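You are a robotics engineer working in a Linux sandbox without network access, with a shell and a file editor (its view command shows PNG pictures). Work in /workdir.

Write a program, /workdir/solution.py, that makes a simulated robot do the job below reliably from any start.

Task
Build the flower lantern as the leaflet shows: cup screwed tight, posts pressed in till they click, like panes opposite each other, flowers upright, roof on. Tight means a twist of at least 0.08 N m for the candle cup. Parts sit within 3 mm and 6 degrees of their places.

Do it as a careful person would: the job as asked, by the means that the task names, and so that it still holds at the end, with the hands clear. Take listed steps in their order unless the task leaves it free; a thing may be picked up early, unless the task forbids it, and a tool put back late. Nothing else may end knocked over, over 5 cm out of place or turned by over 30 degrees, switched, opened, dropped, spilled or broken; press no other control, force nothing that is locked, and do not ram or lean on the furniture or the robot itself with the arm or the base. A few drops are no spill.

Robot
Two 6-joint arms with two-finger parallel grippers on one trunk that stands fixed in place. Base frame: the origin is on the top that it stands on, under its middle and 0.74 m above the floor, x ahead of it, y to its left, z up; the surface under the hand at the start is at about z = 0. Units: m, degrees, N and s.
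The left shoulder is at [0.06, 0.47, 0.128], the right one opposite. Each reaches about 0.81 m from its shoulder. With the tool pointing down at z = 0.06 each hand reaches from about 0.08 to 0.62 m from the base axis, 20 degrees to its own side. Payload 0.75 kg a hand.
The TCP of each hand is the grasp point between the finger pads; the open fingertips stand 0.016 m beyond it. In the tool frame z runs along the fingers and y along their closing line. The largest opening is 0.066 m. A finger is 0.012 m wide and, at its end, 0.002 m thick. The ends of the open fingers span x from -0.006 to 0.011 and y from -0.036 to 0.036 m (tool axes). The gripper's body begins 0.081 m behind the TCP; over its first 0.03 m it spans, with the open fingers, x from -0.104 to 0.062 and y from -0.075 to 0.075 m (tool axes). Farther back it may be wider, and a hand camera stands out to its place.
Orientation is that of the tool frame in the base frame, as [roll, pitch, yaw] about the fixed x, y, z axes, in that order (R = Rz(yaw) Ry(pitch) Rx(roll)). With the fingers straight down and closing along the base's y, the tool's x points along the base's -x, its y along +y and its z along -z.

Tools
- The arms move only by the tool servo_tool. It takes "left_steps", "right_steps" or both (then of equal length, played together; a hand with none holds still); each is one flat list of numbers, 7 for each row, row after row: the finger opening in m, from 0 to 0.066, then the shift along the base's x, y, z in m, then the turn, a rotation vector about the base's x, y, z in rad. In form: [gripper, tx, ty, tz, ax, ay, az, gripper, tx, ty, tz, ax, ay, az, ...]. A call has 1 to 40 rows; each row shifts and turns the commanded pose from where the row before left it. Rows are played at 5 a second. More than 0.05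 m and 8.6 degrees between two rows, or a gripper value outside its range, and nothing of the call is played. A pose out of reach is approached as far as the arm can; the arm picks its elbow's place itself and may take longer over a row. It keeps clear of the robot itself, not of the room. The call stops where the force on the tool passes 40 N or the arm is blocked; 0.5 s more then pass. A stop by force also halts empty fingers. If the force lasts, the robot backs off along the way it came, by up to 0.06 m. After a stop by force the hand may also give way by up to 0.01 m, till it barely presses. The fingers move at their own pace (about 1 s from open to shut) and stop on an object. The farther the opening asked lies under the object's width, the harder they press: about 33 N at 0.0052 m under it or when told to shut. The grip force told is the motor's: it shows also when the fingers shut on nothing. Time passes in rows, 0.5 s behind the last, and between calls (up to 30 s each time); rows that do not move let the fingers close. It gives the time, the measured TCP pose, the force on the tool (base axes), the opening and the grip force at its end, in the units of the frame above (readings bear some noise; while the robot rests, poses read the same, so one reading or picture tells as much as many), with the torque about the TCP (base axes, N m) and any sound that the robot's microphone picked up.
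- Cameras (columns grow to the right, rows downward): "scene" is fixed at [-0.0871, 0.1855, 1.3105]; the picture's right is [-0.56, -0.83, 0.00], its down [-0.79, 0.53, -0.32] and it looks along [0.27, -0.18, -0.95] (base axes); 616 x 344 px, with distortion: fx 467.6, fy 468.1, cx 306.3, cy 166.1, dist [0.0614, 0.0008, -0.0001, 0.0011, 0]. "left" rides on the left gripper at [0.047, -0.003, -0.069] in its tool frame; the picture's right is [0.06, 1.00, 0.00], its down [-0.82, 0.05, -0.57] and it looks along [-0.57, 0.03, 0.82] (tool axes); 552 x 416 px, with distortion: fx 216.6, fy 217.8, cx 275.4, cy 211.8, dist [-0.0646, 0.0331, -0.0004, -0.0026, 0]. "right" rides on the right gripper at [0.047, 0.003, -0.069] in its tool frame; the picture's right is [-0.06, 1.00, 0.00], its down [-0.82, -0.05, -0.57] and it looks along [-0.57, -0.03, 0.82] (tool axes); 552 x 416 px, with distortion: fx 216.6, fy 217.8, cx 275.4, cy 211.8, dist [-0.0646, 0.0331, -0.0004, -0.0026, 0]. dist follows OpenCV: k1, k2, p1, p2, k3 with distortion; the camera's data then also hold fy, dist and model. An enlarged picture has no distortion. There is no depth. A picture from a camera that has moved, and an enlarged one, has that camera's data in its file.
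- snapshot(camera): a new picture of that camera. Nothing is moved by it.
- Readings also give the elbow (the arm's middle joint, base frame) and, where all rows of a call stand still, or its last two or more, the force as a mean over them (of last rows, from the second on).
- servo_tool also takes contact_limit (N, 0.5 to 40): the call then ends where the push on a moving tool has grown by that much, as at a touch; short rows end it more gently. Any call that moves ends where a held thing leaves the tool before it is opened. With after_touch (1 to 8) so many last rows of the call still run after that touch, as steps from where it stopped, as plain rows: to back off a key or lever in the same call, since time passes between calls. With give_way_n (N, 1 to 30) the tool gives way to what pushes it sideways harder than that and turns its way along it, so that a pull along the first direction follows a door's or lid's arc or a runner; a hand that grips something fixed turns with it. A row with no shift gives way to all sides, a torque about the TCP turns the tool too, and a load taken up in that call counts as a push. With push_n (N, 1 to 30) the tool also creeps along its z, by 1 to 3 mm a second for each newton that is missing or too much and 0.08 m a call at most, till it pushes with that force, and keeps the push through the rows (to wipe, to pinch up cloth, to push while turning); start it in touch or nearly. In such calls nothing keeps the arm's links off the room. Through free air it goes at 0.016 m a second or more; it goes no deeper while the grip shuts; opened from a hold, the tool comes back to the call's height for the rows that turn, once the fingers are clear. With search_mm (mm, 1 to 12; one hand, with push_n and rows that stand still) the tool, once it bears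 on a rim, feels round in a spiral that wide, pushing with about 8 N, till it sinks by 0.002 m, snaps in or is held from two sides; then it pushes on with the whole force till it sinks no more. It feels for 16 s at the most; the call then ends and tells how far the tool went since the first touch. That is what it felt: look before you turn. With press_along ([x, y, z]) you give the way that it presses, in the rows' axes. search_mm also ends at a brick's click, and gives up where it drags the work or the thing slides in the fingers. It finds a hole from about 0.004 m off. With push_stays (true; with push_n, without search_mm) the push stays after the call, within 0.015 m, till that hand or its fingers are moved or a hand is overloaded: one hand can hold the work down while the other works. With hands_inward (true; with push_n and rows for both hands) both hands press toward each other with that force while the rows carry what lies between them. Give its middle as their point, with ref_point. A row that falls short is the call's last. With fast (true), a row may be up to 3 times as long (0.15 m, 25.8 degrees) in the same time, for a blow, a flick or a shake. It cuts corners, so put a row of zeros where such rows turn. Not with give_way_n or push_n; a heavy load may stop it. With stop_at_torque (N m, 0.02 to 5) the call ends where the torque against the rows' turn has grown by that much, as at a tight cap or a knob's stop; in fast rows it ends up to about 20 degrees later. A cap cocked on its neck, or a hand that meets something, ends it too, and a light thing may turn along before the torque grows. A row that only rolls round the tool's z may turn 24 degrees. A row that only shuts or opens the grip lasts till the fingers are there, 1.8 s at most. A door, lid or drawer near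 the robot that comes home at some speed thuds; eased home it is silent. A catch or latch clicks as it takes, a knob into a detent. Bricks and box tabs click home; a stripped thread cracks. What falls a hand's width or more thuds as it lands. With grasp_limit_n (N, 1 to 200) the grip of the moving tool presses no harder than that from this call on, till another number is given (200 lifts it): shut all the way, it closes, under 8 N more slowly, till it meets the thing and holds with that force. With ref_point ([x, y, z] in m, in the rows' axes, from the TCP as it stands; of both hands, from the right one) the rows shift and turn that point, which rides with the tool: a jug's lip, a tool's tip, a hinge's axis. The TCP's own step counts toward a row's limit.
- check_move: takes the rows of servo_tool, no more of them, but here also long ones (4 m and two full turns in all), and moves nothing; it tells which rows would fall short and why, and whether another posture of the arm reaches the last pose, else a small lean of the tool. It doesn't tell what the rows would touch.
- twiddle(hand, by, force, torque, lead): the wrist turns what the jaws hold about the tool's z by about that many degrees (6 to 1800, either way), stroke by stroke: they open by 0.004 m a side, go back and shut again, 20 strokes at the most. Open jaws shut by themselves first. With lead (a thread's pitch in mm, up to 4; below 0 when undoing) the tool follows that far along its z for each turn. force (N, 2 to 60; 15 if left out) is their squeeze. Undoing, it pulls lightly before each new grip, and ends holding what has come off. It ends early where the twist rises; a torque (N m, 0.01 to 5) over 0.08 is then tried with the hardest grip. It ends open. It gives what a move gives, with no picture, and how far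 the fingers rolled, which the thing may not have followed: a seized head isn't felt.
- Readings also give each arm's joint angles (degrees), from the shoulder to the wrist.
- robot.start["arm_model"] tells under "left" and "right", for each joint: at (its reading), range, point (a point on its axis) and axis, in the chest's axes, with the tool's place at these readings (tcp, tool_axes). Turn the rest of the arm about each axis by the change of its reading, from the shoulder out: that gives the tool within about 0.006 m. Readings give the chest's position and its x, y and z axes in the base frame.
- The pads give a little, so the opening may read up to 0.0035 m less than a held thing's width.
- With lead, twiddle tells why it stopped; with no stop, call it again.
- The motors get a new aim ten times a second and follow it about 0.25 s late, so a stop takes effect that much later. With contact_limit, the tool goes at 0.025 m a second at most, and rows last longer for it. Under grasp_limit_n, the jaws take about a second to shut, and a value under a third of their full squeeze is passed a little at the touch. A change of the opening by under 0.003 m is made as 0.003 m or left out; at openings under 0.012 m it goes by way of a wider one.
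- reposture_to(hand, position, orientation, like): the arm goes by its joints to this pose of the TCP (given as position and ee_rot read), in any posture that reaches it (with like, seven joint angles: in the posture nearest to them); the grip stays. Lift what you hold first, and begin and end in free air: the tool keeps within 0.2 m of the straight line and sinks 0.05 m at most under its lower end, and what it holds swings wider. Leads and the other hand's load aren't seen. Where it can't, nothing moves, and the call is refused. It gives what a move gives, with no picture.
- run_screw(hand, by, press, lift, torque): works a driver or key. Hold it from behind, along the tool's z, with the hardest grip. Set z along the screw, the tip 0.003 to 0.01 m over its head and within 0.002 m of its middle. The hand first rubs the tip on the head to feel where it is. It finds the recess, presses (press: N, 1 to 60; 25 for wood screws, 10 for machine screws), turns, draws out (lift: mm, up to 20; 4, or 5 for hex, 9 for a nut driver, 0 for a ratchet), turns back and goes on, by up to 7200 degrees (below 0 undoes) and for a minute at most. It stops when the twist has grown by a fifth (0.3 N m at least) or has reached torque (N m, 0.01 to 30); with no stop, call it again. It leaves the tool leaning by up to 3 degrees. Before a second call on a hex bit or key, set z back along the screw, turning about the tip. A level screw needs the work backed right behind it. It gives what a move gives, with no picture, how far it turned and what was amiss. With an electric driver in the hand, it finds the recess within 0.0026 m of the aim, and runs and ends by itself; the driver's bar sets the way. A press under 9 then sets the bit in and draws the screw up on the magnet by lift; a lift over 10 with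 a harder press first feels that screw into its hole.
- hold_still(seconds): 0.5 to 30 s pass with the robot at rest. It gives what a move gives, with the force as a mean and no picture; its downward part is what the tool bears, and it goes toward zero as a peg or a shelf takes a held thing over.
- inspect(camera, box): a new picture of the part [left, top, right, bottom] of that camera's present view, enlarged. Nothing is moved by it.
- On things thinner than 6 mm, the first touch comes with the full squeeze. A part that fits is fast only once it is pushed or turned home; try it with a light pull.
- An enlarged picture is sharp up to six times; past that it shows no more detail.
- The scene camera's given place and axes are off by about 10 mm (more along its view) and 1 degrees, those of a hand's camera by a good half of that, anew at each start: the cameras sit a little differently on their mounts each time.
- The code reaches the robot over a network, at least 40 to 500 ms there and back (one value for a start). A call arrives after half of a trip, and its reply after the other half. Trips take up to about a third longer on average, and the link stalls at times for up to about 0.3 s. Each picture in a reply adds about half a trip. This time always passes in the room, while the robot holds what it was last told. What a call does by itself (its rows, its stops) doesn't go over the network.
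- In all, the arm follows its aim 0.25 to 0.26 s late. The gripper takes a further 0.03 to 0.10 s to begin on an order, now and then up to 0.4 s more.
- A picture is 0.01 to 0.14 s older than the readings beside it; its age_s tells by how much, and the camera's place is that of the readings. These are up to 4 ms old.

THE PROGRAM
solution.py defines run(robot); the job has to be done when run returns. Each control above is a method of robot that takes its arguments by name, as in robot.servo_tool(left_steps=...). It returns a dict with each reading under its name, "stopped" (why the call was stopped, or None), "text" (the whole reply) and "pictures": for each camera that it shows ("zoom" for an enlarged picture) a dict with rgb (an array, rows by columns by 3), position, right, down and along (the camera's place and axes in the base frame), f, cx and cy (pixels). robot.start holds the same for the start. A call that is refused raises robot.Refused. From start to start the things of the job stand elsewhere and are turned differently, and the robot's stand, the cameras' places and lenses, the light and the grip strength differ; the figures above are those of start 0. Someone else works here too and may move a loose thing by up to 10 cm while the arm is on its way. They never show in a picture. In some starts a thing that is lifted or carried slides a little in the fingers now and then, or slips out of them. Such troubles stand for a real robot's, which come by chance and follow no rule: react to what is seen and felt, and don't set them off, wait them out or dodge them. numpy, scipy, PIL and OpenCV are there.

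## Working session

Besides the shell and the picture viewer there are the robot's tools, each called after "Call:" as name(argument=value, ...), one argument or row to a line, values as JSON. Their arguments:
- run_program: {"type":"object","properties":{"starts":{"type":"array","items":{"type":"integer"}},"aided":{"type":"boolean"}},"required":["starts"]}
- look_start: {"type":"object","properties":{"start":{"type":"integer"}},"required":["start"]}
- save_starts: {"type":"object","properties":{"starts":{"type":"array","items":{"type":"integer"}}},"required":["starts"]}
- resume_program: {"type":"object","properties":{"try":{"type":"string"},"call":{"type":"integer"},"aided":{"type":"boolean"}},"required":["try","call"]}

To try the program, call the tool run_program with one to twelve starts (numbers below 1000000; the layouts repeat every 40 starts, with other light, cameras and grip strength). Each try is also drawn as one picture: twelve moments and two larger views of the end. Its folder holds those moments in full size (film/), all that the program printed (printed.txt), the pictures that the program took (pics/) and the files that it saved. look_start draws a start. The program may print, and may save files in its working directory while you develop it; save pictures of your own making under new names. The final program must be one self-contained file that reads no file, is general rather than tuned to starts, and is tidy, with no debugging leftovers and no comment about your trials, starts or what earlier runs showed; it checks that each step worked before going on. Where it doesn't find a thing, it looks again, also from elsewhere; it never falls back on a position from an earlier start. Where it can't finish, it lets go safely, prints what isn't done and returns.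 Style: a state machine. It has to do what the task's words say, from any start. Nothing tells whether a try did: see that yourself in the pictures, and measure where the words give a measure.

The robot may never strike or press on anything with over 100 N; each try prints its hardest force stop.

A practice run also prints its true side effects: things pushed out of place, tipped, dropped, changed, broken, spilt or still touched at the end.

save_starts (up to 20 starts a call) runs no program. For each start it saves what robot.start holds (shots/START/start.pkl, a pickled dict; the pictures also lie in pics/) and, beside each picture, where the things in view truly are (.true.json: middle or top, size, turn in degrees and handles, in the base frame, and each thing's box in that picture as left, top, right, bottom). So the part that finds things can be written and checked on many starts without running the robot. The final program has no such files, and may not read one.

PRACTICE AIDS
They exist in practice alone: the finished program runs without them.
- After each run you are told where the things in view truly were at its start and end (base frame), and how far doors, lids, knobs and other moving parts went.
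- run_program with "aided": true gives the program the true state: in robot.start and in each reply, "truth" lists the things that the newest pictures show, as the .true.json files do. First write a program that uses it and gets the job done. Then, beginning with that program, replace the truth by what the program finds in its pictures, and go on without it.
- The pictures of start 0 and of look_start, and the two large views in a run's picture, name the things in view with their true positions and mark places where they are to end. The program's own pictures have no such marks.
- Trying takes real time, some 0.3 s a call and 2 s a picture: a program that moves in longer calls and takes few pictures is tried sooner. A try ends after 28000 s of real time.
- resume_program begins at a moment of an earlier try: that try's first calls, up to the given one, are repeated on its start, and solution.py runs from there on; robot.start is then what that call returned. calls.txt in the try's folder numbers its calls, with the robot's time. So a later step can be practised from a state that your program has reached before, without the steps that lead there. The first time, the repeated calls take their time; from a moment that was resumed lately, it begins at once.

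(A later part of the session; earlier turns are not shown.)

```bash
cd /workdir && cat src/e_vision.py src/f_arm.py
```

```text
# ---------------------------------------------------------------- pictures and edge fitting

class Body:
    """Something with a pose, and a covariance (in its own axes) that tells how well that is known."""

    def __init__(self, shape, T, cov=None):
        self.shape, self.T, self.cov = shape, T, cov


class View:
    """A picture, taken by the camera body eye."""

    def __init__(self, picture, eye):
        self.rgb, self.eye, self.hiders = picture['rgb'], eye, []
        self.focal = np.array([picture['f'], picture.get('fy', picture['f'])])
        self.centre = np.array([picture['cx'], picture['cy']])
        self.lens = np.array(picture.get('dist', np.zeros(5)), float)
        self.height, self.width = self.rgb.shape[:2]
        self.blocked = np.zeros((self.height, self.width), np.uint8)
        mix = np.array([[0.3, 0.5, 0.2], [1.0, -1.0, 0.0], [0.35, 0.35, -0.7]], np.float32)
        self.colour = cv2.GaussianBlur(self.rgb.astype(np.float32) @ mix.T, (0, 0), 0.6)

    def pixels(self, points):
        """Where points given in the camera's frame lie in the picture."""
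        depth = np.maximum(points[:, 2], 1e-4)
        x, y = points[:, 0] / depth, points[:, 1] / depth
        k1, k2, p1, p2, k3 = self.lens
        r2 = np.minimum(x * x + y * y, 9.0)
        gain = 1 + r2 * (k1 + r2 * (k2 + r2 * k3))
        return np.column_stack([x * gain + 2 * p1 * x * y + p2 * (r2 + 2 * x * x),
                                y * gain + p1 * (r2 + 2 * y * y) + 2 * p2 * x * y]) * self.focal + self.centre

    def project(self, points):
        return self.pixels(apply(inv(self.eye.T), np.reshape(points, (-1, 3))))

    def rays(self, pixels):
        """The directions, in the base frame, in which pixels look."""
        matrix = np.array([[self.focal[0], 0, self.centre[0]], [0, self.focal[1], self.centre[1]], [0, 0, 1]])
        flat = cv2.undistortPoints(np.array(pixels, float).reshape(-1, 1, 2), matrix, self.lens).reshape(-1, 2)
        return unit(np.column_stack([flat, np.ones(len(flat))])) @ self.eye.T[:3, :3].T

    def on_level(self, pixels, z):
        """The points at height z that pixels show."""
        rays, origin = self.rays(pixels), self.eye.T[:3, 3]
        return origin + rays * ((z - origin[2]) / np.minimum(rays[:, 2], -1e-3))[:, None]

    def clear(self, pixels, border=3):
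        """Which pixels lie in the picture and are not behind a finger."""
        u, v = np.clip(np.round(pixels), -1, 1e4).astype(int).T
        inside = (u >= border) & (v >= border) & (u < self.width - border) & (v < self.height - border)
        return inside & (self.blocked[v * inside, u * inside] == 0)

    def block(self, points, margin):
        """Marks the convex outline of points, given in the camera's frame, as not to be used."""
        points = points[points[:, 2] > 4 * MM]
        if len(points) >= 3:
            flat = points[:, :2] / points[:, 2:]
            corners = flat[cv2.convexHull(flat.astype(np.float32), returnPoints=False).ravel()]
            rim = np.vstack([np.linspace(a, b, 12, endpoint=False) for a, b in zip(corners, np.roll(corners, -1, 0))])
            outline = np.clip(self.pixels(np.column_stack([rim, np.ones(len(rim))])), -2e4, 2e4)
            outline = np.round(outline).astype(np.int32)
            cv2.fillPoly(self.blocked, [outline], 1)
            cv2.polylines(self.blocked, [outline], True, 1, max(1, int(2 * margin)))

    def read(self, pixels, image=None):
        pixels = pixels.astype(np.float32)
        return cv2.remap(self.colour if image is None else image, pixels[..., 0], pixels[..., 1], cv2.INTER_LINEAR,
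                         borderMode=cv2.BORDER_REPLICATE)


class Match:
    """A body's edge points in one view, each with the picture's edges that could belong to it."""

    PEAKS = 5

    def __init__(self, view, body, hiders, gap=4.0):
        self.view, self.body = view, body
        to_camera = inv(view.eye.T) @ body.T
        eye = inv(to_camera)[:3, 3]
        points, tangents, inward, tint, weight = body.shape.samples(eye, view.focal[0], gap)
        seen = apply(to_camera, points)
        keep = (seen[:, 2] > 15 * MM) & view.clear(view.pixels(seen))
        for other in dict.fromkeys((body, *hiders, *view.hiders)) if keep.any() else ():
            to_other = inv(other.T) @ body.T
            keep[keep] = ~other.shape.hides(apply(to_other, eye), apply(to_other, points[keep]))
        self.points, self.tint, self.weight, seen = points[keep], tint[keep], weight[keep], seen[keep]
        self.at = view.pixels(seen)
        along = unit(view.pixels(seen + 1e-5 * tangents[keep] @ to_camera[:3, :3].T) - self.at)
        self.normal = along[:, ::-1] * (1, -1)
        side = view.pixels(seen + 1e-5 * inward[keep] @ to_camera[:3, :3].T) - self.at
        self.normal *= np.where((self.normal * side).sum(1) < 0, -1, 1)[:, None]
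        self.offsets = self.strength = None

    def linear(self):
        """How far each point has moved across its edge, and how that changes with the body's and the eye's pose."""
        to_camera = inv(self.view.eye.T) @ self.body.T
        seen = apply(to_camera, self.points)
        at = self.view.pixels(seen)
        slope = np.column_stack([((self.view.pixels(seen + 1e-6 * e) - at) * self.normal).sum(1) * 1e6
                                 for e in np.eye(3)])
        own = slope @ to_camera[:3, :3]
        return (((at - self.at) * self.normal).sum(1), np.hstack([own, np.cross(self.points, own)]),
                -np.hstack([slope, np.cross(seen, slope)]))

    def search(self, reach):
        """Finds the strongest changes of colour within reach pixels across each edge point."""
        n, far = len(self.at), int(np.ceil(reach.max())) + 2
        steps = np.arange(-far, far + 1.0)
        line = self.at[:, None] + steps[None, :, None] * self.normal[:, None]
        along = self.normal[:, None, ::-1] * (1.2, -1.2)
        profile = (self.view.read(line) + self.view.read(line + along) + self.view.read(line - along)) / 3
        change = np.gradient(profile, axis=1) / (0.35 + profile[..., :1] / 200)
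        size = np.linalg.norm(change, axis=2) + 1e-6
        agree = (change * self.tint[:, None]).sum(2) / size
        usable = self.view.clear(line.reshape(-1, 2), 1).reshape(n, -1) & (np.abs(steps) <= reach[:, None])
        left, middle, right = size[:, :-2], size[:, 1:-1], size[:, 2:]
        peak = (middle > left) & (middle >= right) & usable[:, 1:-1]
        fraction = 0.5 * (left - right) / np.minimum(left - 2 * middle + right, -1e-6)
        favour = np.where(self.tint.any(1)[:, None], np.clip(0.6 + 1.2 * agree[:, 1:-1], 0.1, 1), 0.8)
        strength = peak * favour * middle ** 2 / (middle ** 2 + 25) * (0.6 + 0.4 * middle / (middle + 20))
        best = np.argsort(-strength, axis=1)[:, :self.PEAKS]
        self.strength = np.take_along_axis(strength, best, 1)
        self.offsets = np.take_along_axis(steps[1:-1] + np.clip(fraction, -0.5, 0.5), best, 1)


class Fit:
    """Moves the free bodies (cameras among them) till their edges lie on those of the pictures.

    pairs lists (view, body).  Afterwards support[body] is the share of a body's edge points that found an edge.
    """

    NOISE = 1.0      # pixels, for one edge point
    STRAY = 0.08     # strength of "no edge here"

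    def __init__(self, pairs, free, hiders=(), rounds=2, tries=1200):
        self.pairs, self.free, self.hiders = pairs, list(free), hiders
        self.prior = [body.T.copy() for body in self.free]
        size = 6 * len(self.free)
        self.cov = np.zeros((size, size))
        for k, body in enumerate(self.free):
            self.cov[6 * k:6 * k + 6, 6 * k:6 * k + 6] = body.cov + 1e-12 * np.eye(6)
        self.stiffness = np.linalg.inv(self.cov)
        self.information = np.zeros((size, size))
        self.support, self.count, self.matches = {}, {}, []
        for k in range(rounds + 1):
            if not self._match(wide=k == 0):
                break
            if k == 0:
                self._move(self._explore(tries))
            else:
                for width in (1.5, 0.7) if k == 1 else (0.7,):
                    self._linearise()
                    self._move(self._settle(np.zeros(size), [width] * 3))
        self._report()

    def _match(self, wide):
        matches = [Match(view, body, self.hiders, 6.0 if wide else 4.0) for view, body in self.pairs]
        self.matches = [m for m in matches if len(m.at)]
        if not self.matches:
            return False
        self._linearise()
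        doubt = np.sqrt(((self.slopes @ self.cov) * self.slopes).sum(1))
        self.doubt = float(np.median(doubt))
        reach = np.clip(3 * doubt + 3, 4, 70) if wide else np.clip(3 * doubt + 3, 4, 6)
        for match, part in zip(self.matches, np.split(reach, np.cumsum([len(m.at) for m in self.matches])[:-1])):
            match.search(part)
        self.offsets = np.vstack([m.offsets for m in self.matches])
        self.strength = np.vstack([m.strength for m in self.matches])
        self.weight = np.concatenate([m.weight for m in self.matches])
        return True

    def _linearise(self):
        gone, rows = [], []
        for match in self.matches:
            distance, by_body, by_eye = match.linear()
            row = np.zeros((len(distance), 6 * len(self.free)))
            for k, body in enumerate(self.free):
                row[:, 6 * k:6 * k + 6] += (body is match.body) * by_body + (body is match.view.eye) * by_eye
            gone.append(distance)
            rows.append(row)
        self.gone, self.slopes = np.concatenate(gone), np.vstack(rows)
        self.drift = np.concatenate([as_six(inv(T) @ body.T) for T, body in zip(self.prior, self.free)])

    def _likeness(self, step, width):
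        miss = self.offsets - (self.gone + self.slopes @ step)[:, None]
        return self.strength * np.exp(-0.5 * (miss / width) ** 2), miss

    def _score(self, step, width):
        like = self._likeness(step, width)[0].max(1)
        off = self.drift + step
        return self.weight @ np.log1p(like / self.STRAY) / 4 - 0.5 * off @ self.stiffness @ off

    def _settle(self, step, widths):
        for width in widths:
            like, miss = self._likeness(step, width)
            total = like.sum(1)
            weight = self.weight * total / (total + self.STRAY) / max(self.NOISE, width) ** 2
            pull = (like * miss).sum(1) / (total + 1e-12)
            self.information = self.slopes.T @ (self.slopes * weight[:, None])
            step = step + np.linalg.solve(self.information + self.stiffness,
                                          self.slopes.T @ (weight * pull) - self.stiffness @ (self.drift + step))
        return step

    def _explore(self, tries):
        """Tries many poses drawn from the prior, settles the best of them and keeps the winner."""
        size = len(self.drift)
        first = float(np.clip(self.doubt / 3, 1.2, 6.0))
        grid = np.arange(-80.0, 81.0)
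        table = (self.strength[..., None] * np.exp(-0.5 * ((self.offsets[..., None] - grid) / first) ** 2)).max(1)
        table = (np.log1p(table / self.STRAY) * self.weight[:, None]).astype(np.float32)
        draws = np.random.default_rng(0).normal(size=(tries, size)) * 1.2
        steps = draws @ np.linalg.cholesky(self.cov).T
        index = np.clip(np.round(steps @ self.slopes.T + 80), 0, 160).astype(int)
        scores = table[np.arange(len(table)), index].sum(1) / 4 - 0.25 * (draws ** 2).sum(1)
        widths = np.repeat(np.geomspace(first, 1.0, 4), 2)
        seeds = [np.zeros(size), *steps[np.argsort(-scores)[:8]]]
        return max((self._settle(seed, widths) for seed in seeds), key=lambda step: self._score(step, 1.0))

    def _move(self, step):
        for k, body in enumerate(self.free):
            body.T = body.T @ nudge(step[6 * k:6 * k + 6])

    def _report(self):
        self.posterior = np.linalg.inv(self.information + self.stiffness)
        for _, body in self.pairs:
            self.support[body], self.count[body] = 0.0, 0.0
        if self.matches:
            self._linearise()
            like = self._likeness(np.zeros(len(self.drift)), 1.0)[0].max(1)
            found = np.split(like > 0.2, np.cumsum([len(m.at) for m in self.matches])[:-1])
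            for match, hits in zip(self.matches, found):
                match.found = hits
                self.support[match.body] += match.weight @ hits
                self.count[match.body] += match.weight.sum()
        for body in self.support:
            self.support[body] /= max(self.count[body], 1.0)

    def covariance(self, body):
        k = 6 * self.free.index(body)
        return self.posterior[k:k + 6, k:k + 6]

    def seen_by(self, eye):
        """The weight of the edge points that a camera found, and of those that it should have."""
        own = [match for match in self.matches if match.view.eye is eye]
        return sum(match.weight @ match.found for match in own), sum(match.weight.sum() for match in own)

    def evidence(self, body):
        """The pose and covariance that the pictures alone give a body, with its prior taken out."""
        stiffness = np.linalg.inv(body.cov)
        cov = np.linalg.inv(np.linalg.inv(self.covariance(body)) - stiffness + np.linalg.inv(spread(5 * MM, 1.5)))
        step = as_six(inv(self.prior[self.free.index(body)]) @ body.T)
        return body.T @ nudge(cov @ stiffness @ step), 2 * cov



# ---------------------------------------------------------------- arms

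OPEN = 66 * MM


class Trouble(Exception):
    """A step did not work out."""


def camera_pose(picture):
    u, _, v = np.linalg.svd(np.column_stack([picture['right'], picture['down'], picture['along']]))
    return pose(u @ v, picture['position'])


class Arm:
    """An arm with its camera.  Poses given to it are true ones: it learns how far its readings are off.

    The errors are those of the shoulder's pose, of the six joints' zeros and of the camera's mount.
    """

    PRIOR = np.r_[mm(12, 12, 6), np.array([0.4, 0.4, 3, 1, 0.7, 0.5, 3, 1.5, 3]) * DEG,
                  mm(0.5, 0.5, 0.5), np.ones(3) * 0.15 * DEG]
    JITTER = spread(0.25 * MM, 0.05)
    LEVERS = np.array([0.55, 0.55, 0.45, 0.2, 0.25, 0.15])

    def __init__(self, robot, hand):
        self.robot, self.hand = robot, hand
        self.kin = Kinematics(robot.start, hand)
        self.errors, self.cov, self.base = np.zeros(18), np.diag(self.PRIOR ** 2), np.eye(4)
        self.sightings = []
        self.opening = OPEN
        self.held = self.grip = None
        self.note(robot.start)
        self.told_mount = inv(self.read) @ camera_pose(robot.start['pictures'][hand])
        self.seen_mount = self.told_mount

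    def note(self, reply):
        turned = Rotation.from_euler('xyz', reply[self.hand + '_ee_rot'], degrees=True)
        self.q = np.radians(reply[self.hand + '_joint angles'])[Kinematics.JOINTS]
        self.gap, self.force = reply[self.hand + '_finger_gap'], np.array(reply[self.hand + '_ft_force'])
        self.note_pose(pose(turned.as_matrix(), reply[self.hand + '_position']))

    def note_pose(self, read):
        finer = self.kin.inverse(read)
        self.read = read
        if finer is not None and np.abs(finer - self.q).max() < 3 * DEG:
            self.q = finer

    def call(self, control, **arguments):
        reply = getattr(self.robot, control)(**arguments)
        self.note(reply)
        return reply

    # -- where the arm truly is

    @property
    def mount(self):
        return self.seen_mount @ nudge(self.errors[12:])

    @property
    def tool(self):
        return self.tool_at(self.q)

    def tool_at(self, q):
        return self.base @ self.kin.forward(q + self.errors[6:12])

    def joints(self, T):
        """The readings at which the tool truly has this pose, or None."""
        q = self.kin.inverse(inv(self.base) @ T)
        return None if q is None else q - self.errors[6:12]

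    def eye_at(self, q):
        """The camera's pose, and how it changes (in its own axes) with each of the errors."""
        T, points, axes = self.kin.chain(q + self.errors[6:12])
        eye = self.base @ T @ self.mount
        points = np.vstack([[self.kin.shoulder] * 3, points])
        axes = np.vstack([np.eye(3), axes]) @ self.base[:3, :3].T
        slopes = np.zeros((6, 18))
        slopes[:3, :3] = eye[:3, :3].T
        slopes[:3, 3:12] = (np.cross(axes, eye[:3, 3] - apply(self.base, points)) @ eye[:3, :3]).T
        slopes[3:, 3:12] = (axes @ eye[:3, :3]).T
        slopes[:, 12:] = np.eye(6)
        return eye, slopes

    def eye(self, q):
        T, slopes = self.eye_at(q)
        eye = Body(None, T, slopes @ self.cov @ slopes.T + self.JITTER)
        eye.arm, eye.q = self, q
        return eye

    def learn(self):
        """Fits the errors to the sightings: joint readings, the camera's pose as seen, and its covariance."""
        for _ in range(3):
            stiffness = np.diag(self.PRIOR ** -2)
            pull = -stiffness @ self.errors
            for q, seen, cov in self.sightings:
                eye, slopes = self.eye_at(q)
                miss = as_six(inv(eye) @ seen)
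                weight = np.linalg.inv(cov + self.JITTER + 0.1 * slopes @ self.cov @ slopes.T)
                trust = 1 / (1 + miss @ weight @ miss / 20)
                weight = np.linalg.inv(cov + self.JITTER) * trust
                stiffness += slopes.T @ weight @ slopes
                pull += slopes.T @ weight @ miss
            self.cov = np.linalg.inv(stiffness)
            self.errors = self.errors + self.cov @ pull
            self.base = shift(*self.kin.shoulder) @ nudge(self.errors[:6]) @ shift(*-self.kin.shoulder)

    def balls(self, q, gap):
        """The gripper, the forearm and the upper half of the upper arm as balls."""
        T, points, _ = self.kin.chain(q + self.errors[6:12])
        links = np.vstack([np.linspace(points[3], points[2], 7)[1:], np.linspace(points[2], points[1], 7)[1:4]])
        return carry(self.base, np.vstack([carry(T, hand_balls(round(gap / MM))),
                                           np.column_stack([links, np.full(len(links), 42 * MM)])]))

    def body(self, postures=None):
        """The arm as an obstacle, as it stands or in the given postures."""
        shape = Shape()
        shape.balls = np.vstack([self.balls(q, self.gap) for q in postures or [self.q]])
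        return Body(shape, np.eye(4))

    # -- pictures

    def picture(self, box=None):
        if box is None:
            reply = self.robot.snapshot(camera=self.hand)
        else:
            reply = self.robot.inspect(camera=self.hand, box=[int(round(side)) for side in box])
        picture = next(iter(reply['pictures'].values()))
        self.note_pose(camera_pose(picture) @ inv(self.told_mount))
        return picture

    def view(self, picture, eye, gap):
        view = View(picture, eye)
        for side in (-1, 1):
            for points in finger_points(side, gap):
                view.block(apply(inv(self.mount), points), 3 * view.focal[0] / 216)
        return view

    # -- moves

    def play(self, poses, still=0, **options):
        """Plays rows that lead from the present reading through the given readings."""
        rows = [[self.opening, *(B[:3, 3] - A[:3, 3]), *rotvec(B @ inv(A))]
                for A, B in zip([self.read, *poses], poses)] + [[self.opening, 0, 0, 0, 0, 0, 0]] * still
        for first in range(0, len(rows), 40):
            steps = [float(value) for row in rows[first:first + 40] for value in row]
            reply = self.call('servo_tool', **{self.hand + '_steps': steps}, **options)
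            if reply['stopped']:
                break
        return reply

    def line(self, T, step=12 * MM, still=0, **options):
        """Moves the tool straight to a pose, by about step in each row."""
        q = self.joints(T)
        if q is None:
            raise Trouble('a pose is out of reach')
        goal = self.kin.forward(q)
        distance, turned = apart(self.read, goal)
        n = int(max(distance / step, turned / 5)) + 1
        return self.play([blend(self.read, goal, k / n) for k in range(1, n + 1)], still, **options)

    def follow(self, postures):
        """Moves the joints through the given postures."""
        poses = []
        for a, b in zip([self.q, *postures], postures):
            turned = np.abs(b - a) @ (1, 1, 1, 1, 1, 1) / DEG
            n = int(max(np.abs(b - a) @ self.LEVERS / (40 * MM), turned / 8)) + 1
            poses += [self.kin.forward(a + (b - a) * k / n) for k in range(1, n + 1)]
        reply = self.play(poses, still=1)
        if reply['stopped']:
            raise Trouble(f'the {self.hand} arm was stopped on its way')

    def miss(self, T, points):
        """How far the worst of some points (in the tool's frame) is off sideways, and their mean height error."""
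        off = apply(self.tool, points) - apply(T, points)
        return np.linalg.norm(off[:, :2], axis=1).max(), off[:, 2].mean()

    def settle(self, T, points=((0, 0, 0),), sideways=1 * MM, upright=2 * MM, tries=12):
        """Repeats the move to a pose till the soft joints have come near enough."""
        for _ in range(tries):
            across, height = self.miss(T, points)
            if across < sideways and abs(height) < upright:
                return True
            if self.line(T)['stopped']:
                break
        return False

    def set_fingers(self, opening, **options):
        self.opening = opening
        return self.play([], still=2, **options)
```

```bash
cd /workdir && cat src/g_scene.py src/h_plan.py src/j_hands.py
```

```text
# ---------------------------------------------------------------- the scene

class Kind:
    """What the parts of one kind have in common.

    width is their size between the fingers, opening that of the fingers round them, and entry the way
    that they go from their first touch of the lantern to their seat.
    """

    def __init__(self, name, shape, height, width, opening, entry):
        self.name, self.shape = name, shape
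        self.height, self.width, self.opening, self.entry = mm(height, width, opening, entry)
        self.balls = np.column_stack([shape.table[::11, :3], np.zeros(len(shape.table[::11]))])


CUP = Kind('cup', cup_shape(), height=26, width=45.5, opening=66, entry=8.2)
CANDLE = Kind('candle', candle_shape(), height=56, width=38, opening=62, entry=14)
POST = Kind('post', post_shape(), height=139, width=16, opening=38, entry=10)
PANE = Kind('pane', pane_shape(), height=112, width=3, opening=22, entry=129)
ROOF = Kind('roof', roof_shape(), height=58, width=16, opening=42, entry=12.2)


class Part(Body):
    """A part of the lantern; stored in the rack or a stand, loose, or fitted with its seat on the plinth."""

    def __init__(self, kind, T, cov, name=None):
        super().__init__(kind.shape, T, cov)
        self.kind, self.name, self.seat, self.stored = kind, name or kind.name, None, False

    @property
    def middle(self):
        return apply(self.T, EZ * self.kind.height / 2)


class Scene:
    """All that is known of the things on the table, kept up to date from the hand cameras."""

    CREEP = spread(mm(0.2, 0.2, 0.02), np.array([0.01, 0.01, 0.15]))

    def __init__(self, robot):
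        self.arms = [Arm(robot, 'left'), Arm(robot, 'right')]
        self.board = self.plinth = None
        self.parts = []

    def other(self, arm):
        return self.arms[arm is self.arms[0]]

    def bodies(self):
        for arm in self.arms:
            if arm.held:
                arm.held.T = arm.tool @ arm.grip
        for part in self.parts:
            if part.seat is not None:
                part.T = self.plinth.T @ part.seat
        return [self.board, self.plinth, *self.parts]

    def surroundings(self, near=()):
        """The table, the robot's own feet, and the zones of the leaflet and of the neighbouring work.

        The zones draw back from the points in near, which are known to be free.
        """
        fixed, leaflet, beside = Shape(), Shape(), Shape()
        fixed.box((0, 0, -0.5), (4, 4, 1), edges=False)
        fixed.rod((-0.01, 0, 0), (-0.03, 0, 1), 50 * MM)
        for arm in self.arms:
            fixed.rod(arm.kin.shoulder * (1, 1, 0), arm.kin.shoulder + mm(0, 0, 30), 75 * MM)
        near = apply(inv(self.board.T), np.reshape(near, (-1, 3)))
        foot, border = max([150 * MM, *(near[:, 0] + 30 * MM)]), max([385 * MM, *(near[:, 1] + 55 * MM)])
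        leaflet.box((0.1, 0.2, 0.15), (0.2, 1.2, 0.3), edges=False)
        beside.box((0, border + 0.2, 0), (0.3, 0.4, 0.12), edges=False)
        return [Body(fixed, np.eye(4)), Body(leaflet, self.board.T @ shift(foot) @ turn(EY, 27)),
                Body(beside, self.board.T)]

    def obstacles(self, without=(), extra=(), near=()):
        return Obstacles([body for body in self.bodies() if body not in without] + self.surroundings(near) + [*extra])

    def zoom_box(self, view, points):
        """A box of the picture's own proportions round some points, or None if enlarging it is no use."""
        pixels = view.project(points)
        pixels = pixels[view.clear(pixels)]
        if len(pixels) < 3:
            return None
        size = np.array([view.width, view.height])
        share = max(((np.ptp(pixels, axis=0) + 24) / size).max(), 1 / 5)
        corner = np.clip((pixels.min(0) + pixels.max(0) - size * share) / 2, 0, size * (1 - share))
        return np.r_[corner, corner + size * share] if share < 0.75 else None

    def shoot(self, arms, focus=None):
        """New pictures from these arms, with enlarged ones of the points in focus."""
        views = []
        for arm in arms:
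            picture = arm.picture()
            eye = arm.eye(arm.q)
            own = [arm.view(picture, eye, arm.gap)]
            box = None if focus is None else self.zoom_box(own[0], focus)
            if box is not None:
                own.append(arm.view(arm.picture(box), eye, arm.gap))
            for view in own:
                view.hiders = [self.other(arm).body()]
            views += own
        return views

    def calibrate(self, views, tries=1500):
        """Finds the cameras' poses from the board and the plinth, and lets the arms learn from them."""
        marks = [self.board, self.plinth] + [part for part in self.parts if part.stored]
        eyes, before = list(dict.fromkeys(view.eye for view in views)), self.plinth.T
        fit = Fit(list(itertools.product(views, marks)), [*eyes, self.plinth], self.bodies(), tries=tries)
        if fit.support[self.plinth] > 0.5 and fit.count[self.plinth] > 30:
            self.plinth.cov = fit.covariance(self.plinth) + self.CREEP
        else:
            self.plinth.T = before
        for eye, prior in zip(eyes, fit.prior):
            found, count = fit.seen_by(eye)
            if count > 60 and found > 0.55 * count:
                eye.arm.sightings.append((eye.q, *fit.evidence(eye)))
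                eye.arm.learn()
                eye.cov = fit.covariance(eye)
            else:
                eye.T = prior
        return fit

    def look(self, arms, focus=None):
        views = self.shoot(arms, focus)
        self.calibrate(views)
        return views

    def measure(self, part, views, cov, tries=1500):
        """Fits a part to calibrated views, from where it is thought to be.  Gives the fitted body and its fit."""
        hiders = [body for body in self.bodies() if body is not part]
        body = Body(part.shape, part.T, cov)
        fit = Fit([(view, body) for view in views], [body], hiders, tries=tries)
        body.cov = fit.covariance(body)
        body.support, body.count = fit.support[body], fit.count[body]
        return body


# ---------------------------------------------------------------- planning

DOWN = pose(np.diag([-1.0, 1.0, -1.0]))
APPROACH = 45 * MM         # the straight way along the fingers to a grasp, and back from it
HOVER = 12 * MM            # height of a carried part over its first touch
LIFT = 30 * MM
PAD = mm(2.5, 0, 7)        # where the fingers bear, in the tool's frame


def grasps(kind):
    """Poses of the tool in a part's frame, each with its tilt from the part's axis."""
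    round_turns, square_turns, flat_turns = range(0, 360, 15), range(0, 360, 90), (90, 270)
    points, turns, tilts, rolls, pad = {
        CUP: ([(0, 0, 16)], round_turns, range(-45, 46, 15), [0], PAD * EZ),
        CANDLE: ([(0, 0, 35)], round_turns, range(-90, 91, 15), [0], PAD),
        POST: ([(0, 0, 110)], square_turns, range(-80, 81, 10), [0], PAD),
        PANE: ([(0, y, 101) for y in (-18, 0, 18)], flat_turns, range(-70, 71, 10), [0], PAD),
        ROOF: ([(0, 0, 49.9)], flat_turns, range(-70, 71, 10), (-30, -15, 0, 15, 30), PAD)}[kind]
    for point, about, tilt, roll in itertools.product(points, turns, tilts, rolls):
        G = shift(*mm(*point)) @ turn(EZ, about) @ turn(EX, roll) @ turn(EY, tilt) @ DOWN @ shift(*-pad)
        yield G, np.hypot(tilt, 1.5 * roll)


def turned_copies(kind, T):
    """The poses in which a part looks the same."""
    step = {CUP: 15, CANDLE: 15, POST: 90, PANE: 180, ROOF: 180}[kind]
    return [T @ turn(EZ, about) for about in range(0, 360, step)]


def raised(T, height):
    return moved(T, EZ * height)


def backed(T, distance):
    return T @ shift(z=-distance)


class Transfer:
    """One arm's way to bring a part to a pose.  It lets go short above the goal, where the part slides the rest."""

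    def __init__(self, cost, arm, part, grasp, goal, entry, short):
        self.cost, self.arm, self.part, self.grasp, self.goal = cost, arm, part, grasp, goal
        self.entry, self.short = entry, short

    def postures(self):
        T = self.goal @ self.grasp
        poses = [raised(T, h) for h in np.linspace(self.short, self.entry + HOVER + LIFT, 4)]
        poses.append(backed(poses[0], APPROACH))
        return [q for q in map(self.arm.joints, poses) if q is not None]


class Planner:
    """Chooses hands, grasps, places to look from and ways between them."""

    LEAST_SLACK = 8
    LEAST_ROOM = 2.5 * MM

    def __init__(self, scene):
        self.scene = scene

    def strain(self, arm, poses, gap, obstacles):
        """A cost for tool poses that grows near the joints' ends and near obstacles; infinite if one is barred."""
        postures = [arm.joints(T) for T in poses]
        slack = min(arm.kin.slack(q) for q in postures)
        if slack < self.LEAST_SLACK or np.abs(np.diff(postures, axis=0)).max(initial=0) > 45 * DEG:
            return np.inf
        room = min(obstacles.clearance(arm.balls(q, gap)) for q in postures)
        if room < self.LEAST_ROOM:
            return np.inf
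        return (max(0, 26 - slack) / 12) ** 2 + (max(0, 14 * MM - room) / (8 * MM)) ** 2

    def fits_round(self, kind, G):
        return Obstacles([Body(kind.shape, inv(G))]).clearance(hand_balls(round(kind.opening / MM))) > self.LEAST_ROOM

    def pick_cost(self, arm, kind, T, obstacles):
        if T[2, 2] > 0.2:
            return np.inf
        poses = [backed(T, APPROACH), backed(T, APPROACH / 2), T, raised(T, LIFT)]
        return self.strain(arm, poses, kind.opening, obstacles) + (angle(T[:3, 2], -EZ) / 70) ** 2

    def place_cost(self, arm, kind, T, entry, obstacles):
        """The cost of setting a part down, and how far above its goal the fingers have to let go."""
        if T[2, 2] > 0.2 or arm.kin.slack(arm.joints(raised(T, entry + HOVER))) < self.LEAST_SLACK:
            return np.inf, 0
        options = []
        for short in mm(0, 8, 16, 24, 32, 40, 48) if kind is PANE and entry > LIFT else [0]:
            end = raised(T, short)
            cost = self.strain(arm, [raised(T, h) for h in np.linspace(entry + HOVER, short, 4)], kind.width, obstacles)
            if cost < np.inf:
                cost += self.strain(arm, [end, backed(end, APPROACH / 2), backed(end, APPROACH)], kind.opening, obstacles)
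            options.append((cost / 2 + (short / (25 * MM)) ** 2, short))
        return min(options)

    def transfer(self, part, start, goal, entry, most_tilt=90):
        """The best way to bring a part from one pose to another, or None."""
        kind, best = part.kind, None
        near = [start[:3, 3]]
        obstacles = self.scene.obstacles([part], near=near), self.scene.obstacles([part])
        goals, known = turned_copies(kind, goal), {}
        for (G, tilt), arm in itertools.product(sorted(grasps(kind), key=lambda g: g[1]), self.scene.arms):
            cost = (tilt / 35) ** 2
            if tilt > most_tilt or best and cost >= best.cost:
                break
            if kind is not ROOF and abs((start @ G)[2, 1]) > 0.25:
                continue
            cost += self.pick_cost(arm, kind, start @ G, obstacles[0])
            if cost >= (best.cost if best else np.inf) or not self.fits_round(kind, G):
                continue
            for E in goals:
                key = arm.hand, (np.round(E @ G, 4) + 0.0).tobytes()
                if key not in known:
                    known[key] = self.place_cost(arm, kind, E @ G, entry, obstacles[1])
                total, short = known[key]
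                if total < np.inf:
                    total += cost + 0.08 * np.abs(arm.joints(E @ G) - arm.joints(start @ G))[5]
                    if not best or total < best.cost:
                        best = Transfer(total, arm, part, G, E, entry, short)
        return best

    def rests(self, part):
        """Free places on the board where a part can be put down on its way."""
        kind, board = part.kind, self.scene.board.T
        others = Obstacles([body for body in self.scene.bodies() if body is not part])
        radius = np.linalg.norm(kind.balls[:, :2], axis=1).max()
        poses = [turn(EZ, about) for about in (range(0, 180, 30) if kind is ROOF else [0])]
        if kind is CANDLE and part.T[2, 2] < 0.5:
            poses += [turn(EZ, about) @ shift(-27 * MM, 0, 19 * MM) @ turn(EY, 90) for about in range(0, 360, 90)]
        for x, y in itertools.product(mm(-105, -70, 0, 70, 105), mm(-90, -45, 0, 55, 105, 150, 200)):
            probe = carry(board, np.array([[x, y, BOARD_TOP + h, 0] for h in mm(4, 15, 40, 70)]))
            ring = [moved(np.eye(4), (radius + 10 * MM) * turn(EZ, a)[:3, 0]) for a in range(0, 360, 20)]
            inside = abs(x) + radius * (0.72 if kind is ROOF else 1) < BOARD_HALF[0] - 5 * MM
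            if inside and others.clearance(np.vstack([probe] + [carry(T, probe) for T in ring])) > 3 * MM:
                yield from (board @ shift(x, y, BOARD_TOP) @ T for T in poses)

    def plan(self, parts, goal):
        """The next transfer toward a goal for the handiest of some like parts: straight there, or to a rest."""
        kind = parts[0].kind
        most_tilt = 0 if kind is CUP else 90
        direct = [self.transfer(part, part.T, goal, kind.entry, most_tilt) for part in parts]
        best = min(filter(None, direct), key=lambda way: way.cost, default=None)
        if kind in (POST, PANE) or best and best.cost < 5:
            return best, True
        part, onward = parts[0], []
        for rest in self.rests(part):
            way = self.transfer(part, rest, goal, kind.entry, most_tilt)
            if way:
                onward.append((way.cost + 2.5, rest))
        least, is_direct = best.cost if best else np.inf, True
        for cost, rest in sorted(onward, key=lambda option: option[0]):
            way = cost < least and self.transfer(part, part.T, rest, 0)
            if way and 0.5 * way.cost + cost < least:
                best, least, is_direct = way, 0.5 * way.cost + cost, False
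        return best, is_direct

    def route(self, arm, goal, near=()):
        """Postures that lead the arm, with what it holds, clear of everything to a goal posture."""
        obstacles = self.scene.obstacles([arm.held], [self.scene.other(arm).body()], near)
        gap = arm.gap if arm.held else max(arm.gap, arm.opening)

        def room(q):
            if arm.kin.slack(q) < 2:
                return -1.0
            balls = arm.balls(q, gap)
            if arm.held:
                balls = np.vstack([balls, carry(arm.tool_at(q) @ arm.grip, arm.held.kind.balls)])
            return obstacles.clearance(balls)

        def length(a, b):
            return norm((b - a) * arm.LEVERS)

        def free(a, b):
            shares = np.linspace(0, 1, int(length(a, b) / (9 * MM)) + 2)
            for share in np.random.default_rng(0).permutation(shares):
                q = a + (b - a) * share
                if room(q) < min(30 * MM, *(least - 1 * MM + 0.2 * length(q, end) for end, least in ends)):
                    return False
            return True

        ends = [(q, room(q)) for q in (arm.q, goal)]
        if free(arm.q, goal):
            return [goal]
        random = np.random.default_rng(1)
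        exits = []
        for end in (arm.q, goal):
            tries = [end + random.normal((0, -0.5, 0.2, 0, 0.1, 0), (0.35, 0.4, 0.6, 0.3, 0.6, 0.3)) * size
                     for size in np.geomspace(0.12, 1.2, 90)]
            exits.append([end] + [q for q in tries if free(end, q)][:30])
        for a, b in sorted(itertools.product(*exits), key=lambda ab: length(arm.q, ab[0]) + length(*ab) + length(ab[1], goal)):
            if free(a, b):
                return [a, b, goal]
        return None

    def aim_camera(self, arm, target, direction, distance, roll=0):
        """The tool's pose that has a point in the clear half of its camera's picture, seen along a direction."""
        sight = turn(EZ, heading(direction)) @ turn(EY, 90 - angle(direction, -EZ))
        camera = sight @ turn(EX, roll) @ pose(np.column_stack([EY, EZ, EX])) @ turn(EX, -17)
        return pose(camera[:3, :3], target - unit(direction) * distance) @ inv(arm.mount)

    def lookout(self, arm, points, busy=None, across=None, distances=(0.2, 0.27, 0.34)):
        """A posture from which an arm's camera sees some points well, clear of the other arm's postures busy.

        Sight lines across the horizontal direction given are preferred.
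        """
        other = self.scene.other(arm).body(busy)
        hiders, obstacles = self.scene.bodies() + [other], self.scene.obstacles(extra=[other])
        options = []
        for about, dip, distance, roll in itertools.product(range(0, 360, 20), (22, 35, 50, 65), distances, (-35, 0, 35)):
            direction = (turn(EZ, about) @ turn(EY, dip))[:3, 0]
            T = self.aim_camera(arm, points.mean(0), direction, distance, roll)
            q = arm.joints(T)
            if arm.kin.slack(q) > 12:
                cost = distance * 6 + abs(roll) / 100 + abs(dip - 35) / 40 + norm((q - arm.q) * arm.LEVERS)
                options.append((cost + (0 if across is None else 3 * (direction @ across) ** 2), q, T @ arm.mount))
        best, least = None, np.inf
        for cost, q, eye in sorted(options, key=lambda option: option[0]):
            if cost < least and obstacles.clearance(arm.balls(q, OPEN)) > 35 * MM:
                hidden = [h.shape.hides(apply(inv(h.T), eye[:3, 3]), apply(inv(h.T), points), -2 * MM) for h in hiders]
                cost += 5 * np.any(hidden, axis=0).mean()
                if cost < least:
                    best, least = q, cost
        return best


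# ---------------------------------------------------------------- handling

class Handler:
    """Picks parts up, carries them and sets them down, watched by both cameras."""

    def __init__(self, scene):
        self.scene, self.planner = scene, Planner(scene)

    def home(self, arm):
        side = np.sign(arm.kin.shoulder[1])
        return arm.joints(shift(0.24, side * 0.37, 0.31) @ turn(EZ, -side * 45) @ DOWN)

    def travel(self, arm, q, near=()):
        route = self.planner.route(arm, q, near)
        other = self.scene.other(arm)
        if route is None and not other.held:
            aside = self.planner.route(other, self.home(other))
            if aside:
                other.follow(aside)
                route = self.planner.route(arm, q, near)
        if route is None:
            raise Trouble(f'the {arm.hand} arm finds no free way')
        arm.follow(route)

    def watch(self, arm, points, busy=None, across=None):
        """Brings an empty hand to where it sees some points; tells whether there is such a place."""
        q = self.planner.lookout(arm, points, busy, across)
        arm.opening = OPEN
        self.travel(arm, self.home(arm) if q is None else q)
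        return q is not None

    def outline(self, kind, T):
        return apply(T, kind.balls[::3, :3])

    def pick(self, way):
        arm, part, kind = way.arm, way.part, way.part.kind
        near = [part.T[:3, 3]]
        arm.opening = kind.opening
        self.travel(arm, arm.joints(backed(part.T @ way.grasp, APPROACH)), near)
        seen = self.scene.measure(part, self.scene.look([arm], self.outline(kind, part.T)), part.cov)
        if seen.support < 0.5:
            raise Trouble(f'the {part.name} is not where it was')
        part.T = seen.T
        T = part.T @ way.grasp
        arm.line(backed(T, APPROACH / 2))
        arm.settle(backed(T, APPROACH / 2), sideways=2.5 * MM, upright=4 * MM)
        arm.line(T, step=8 * MM)
        arm.settle(T, [mm(0, 0, 10), mm(0, 0, -30)], sideways=1.3 * MM)
        arm.set_fingers(0.0)
        if not kind.width - 5 * MM < arm.gap < kind.width + 2.5 * MM:
            raise Trouble(f'the fingers missed the {part.name}')
        grip = inv(arm.tool) @ part.T
        grip[1, 3] -= apply(grip, apply(way.grasp, PAD))[1]
        arm.held, arm.grip, part.stored = part, grip, False
        arm.line(raised(arm.tool, LIFT), step=8 * MM)

    def sense_grip(self, arms, focus):
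        """Measures how the first of these arms holds its part."""
        arm = arms[0]
        views = self.scene.look(arms, focus)
        seen = self.scene.measure(arm.held, views, spread(2 * MM, 2.5), tries=3000)
        if seen.support < 0.45:
            raise Trouble(f'the {arm.held.name} is not seen in the hand')
        arm.grip = inv(arm.tool) @ seen.T
        return seen

    def tool_for(self, arm, T):
        return T @ inv(arm.grip)

    def bearing(self, arm):
        """The points of the held part that meet the lantern first, in the tool's frame."""
        points = {PANE: mm((0, -43, 0), (0, 43, 0)), ROOF: mm((48, 48, 0), (-48, -48, 0))}
        return apply(arm.grip, points.get(arm.held.kind, np.zeros((1, 3))))

    def carry_over(self, way):
        """Brings the held part to just over its first touch of the lantern."""
        arm, kind = way.arm, way.part.kind
        hover = raised(way.goal, way.entry + HOVER)
        self.travel(arm, arm.joints(hover @ way.grasp))
        arms = [arm, self.scene.other(arm)]
        focus = np.vstack([self.outline(kind, hover), self.outline(kind, raised(way.goal, way.entry - 12 * MM))])
        for _ in range(2):
            arm.settle(self.tool_for(arm, hover), self.bearing(arm), sideways=1.5 * MM, upright=4 * MM)
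            self.sense_grip(arms, focus)

    def descend(self, arm, goal, heights):
        """Lowers the held part step by step, putting its sideways error right on the way."""
        for height in heights:
            T = self.tool_for(arm, raised(goal, height))
            arm.line(T)
        return arm.settle(T, self.bearing(arm), sideways=0.6 * MM, upright=2 * MM)

    def offset(self, arm, goal):
        """Where the held part is, in the frame of its goal."""
        return (inv(goal) @ arm.tool @ arm.grip)[:3, 3]

    def release(self, arm):
        part = arm.held
        part.T = arm.tool @ arm.grip
        arm.set_fingers(part.kind.opening)
        arm.held = None
        arm.line(backed(arm.tool, APPROACH + 5 * MM), step=8 * MM)
```

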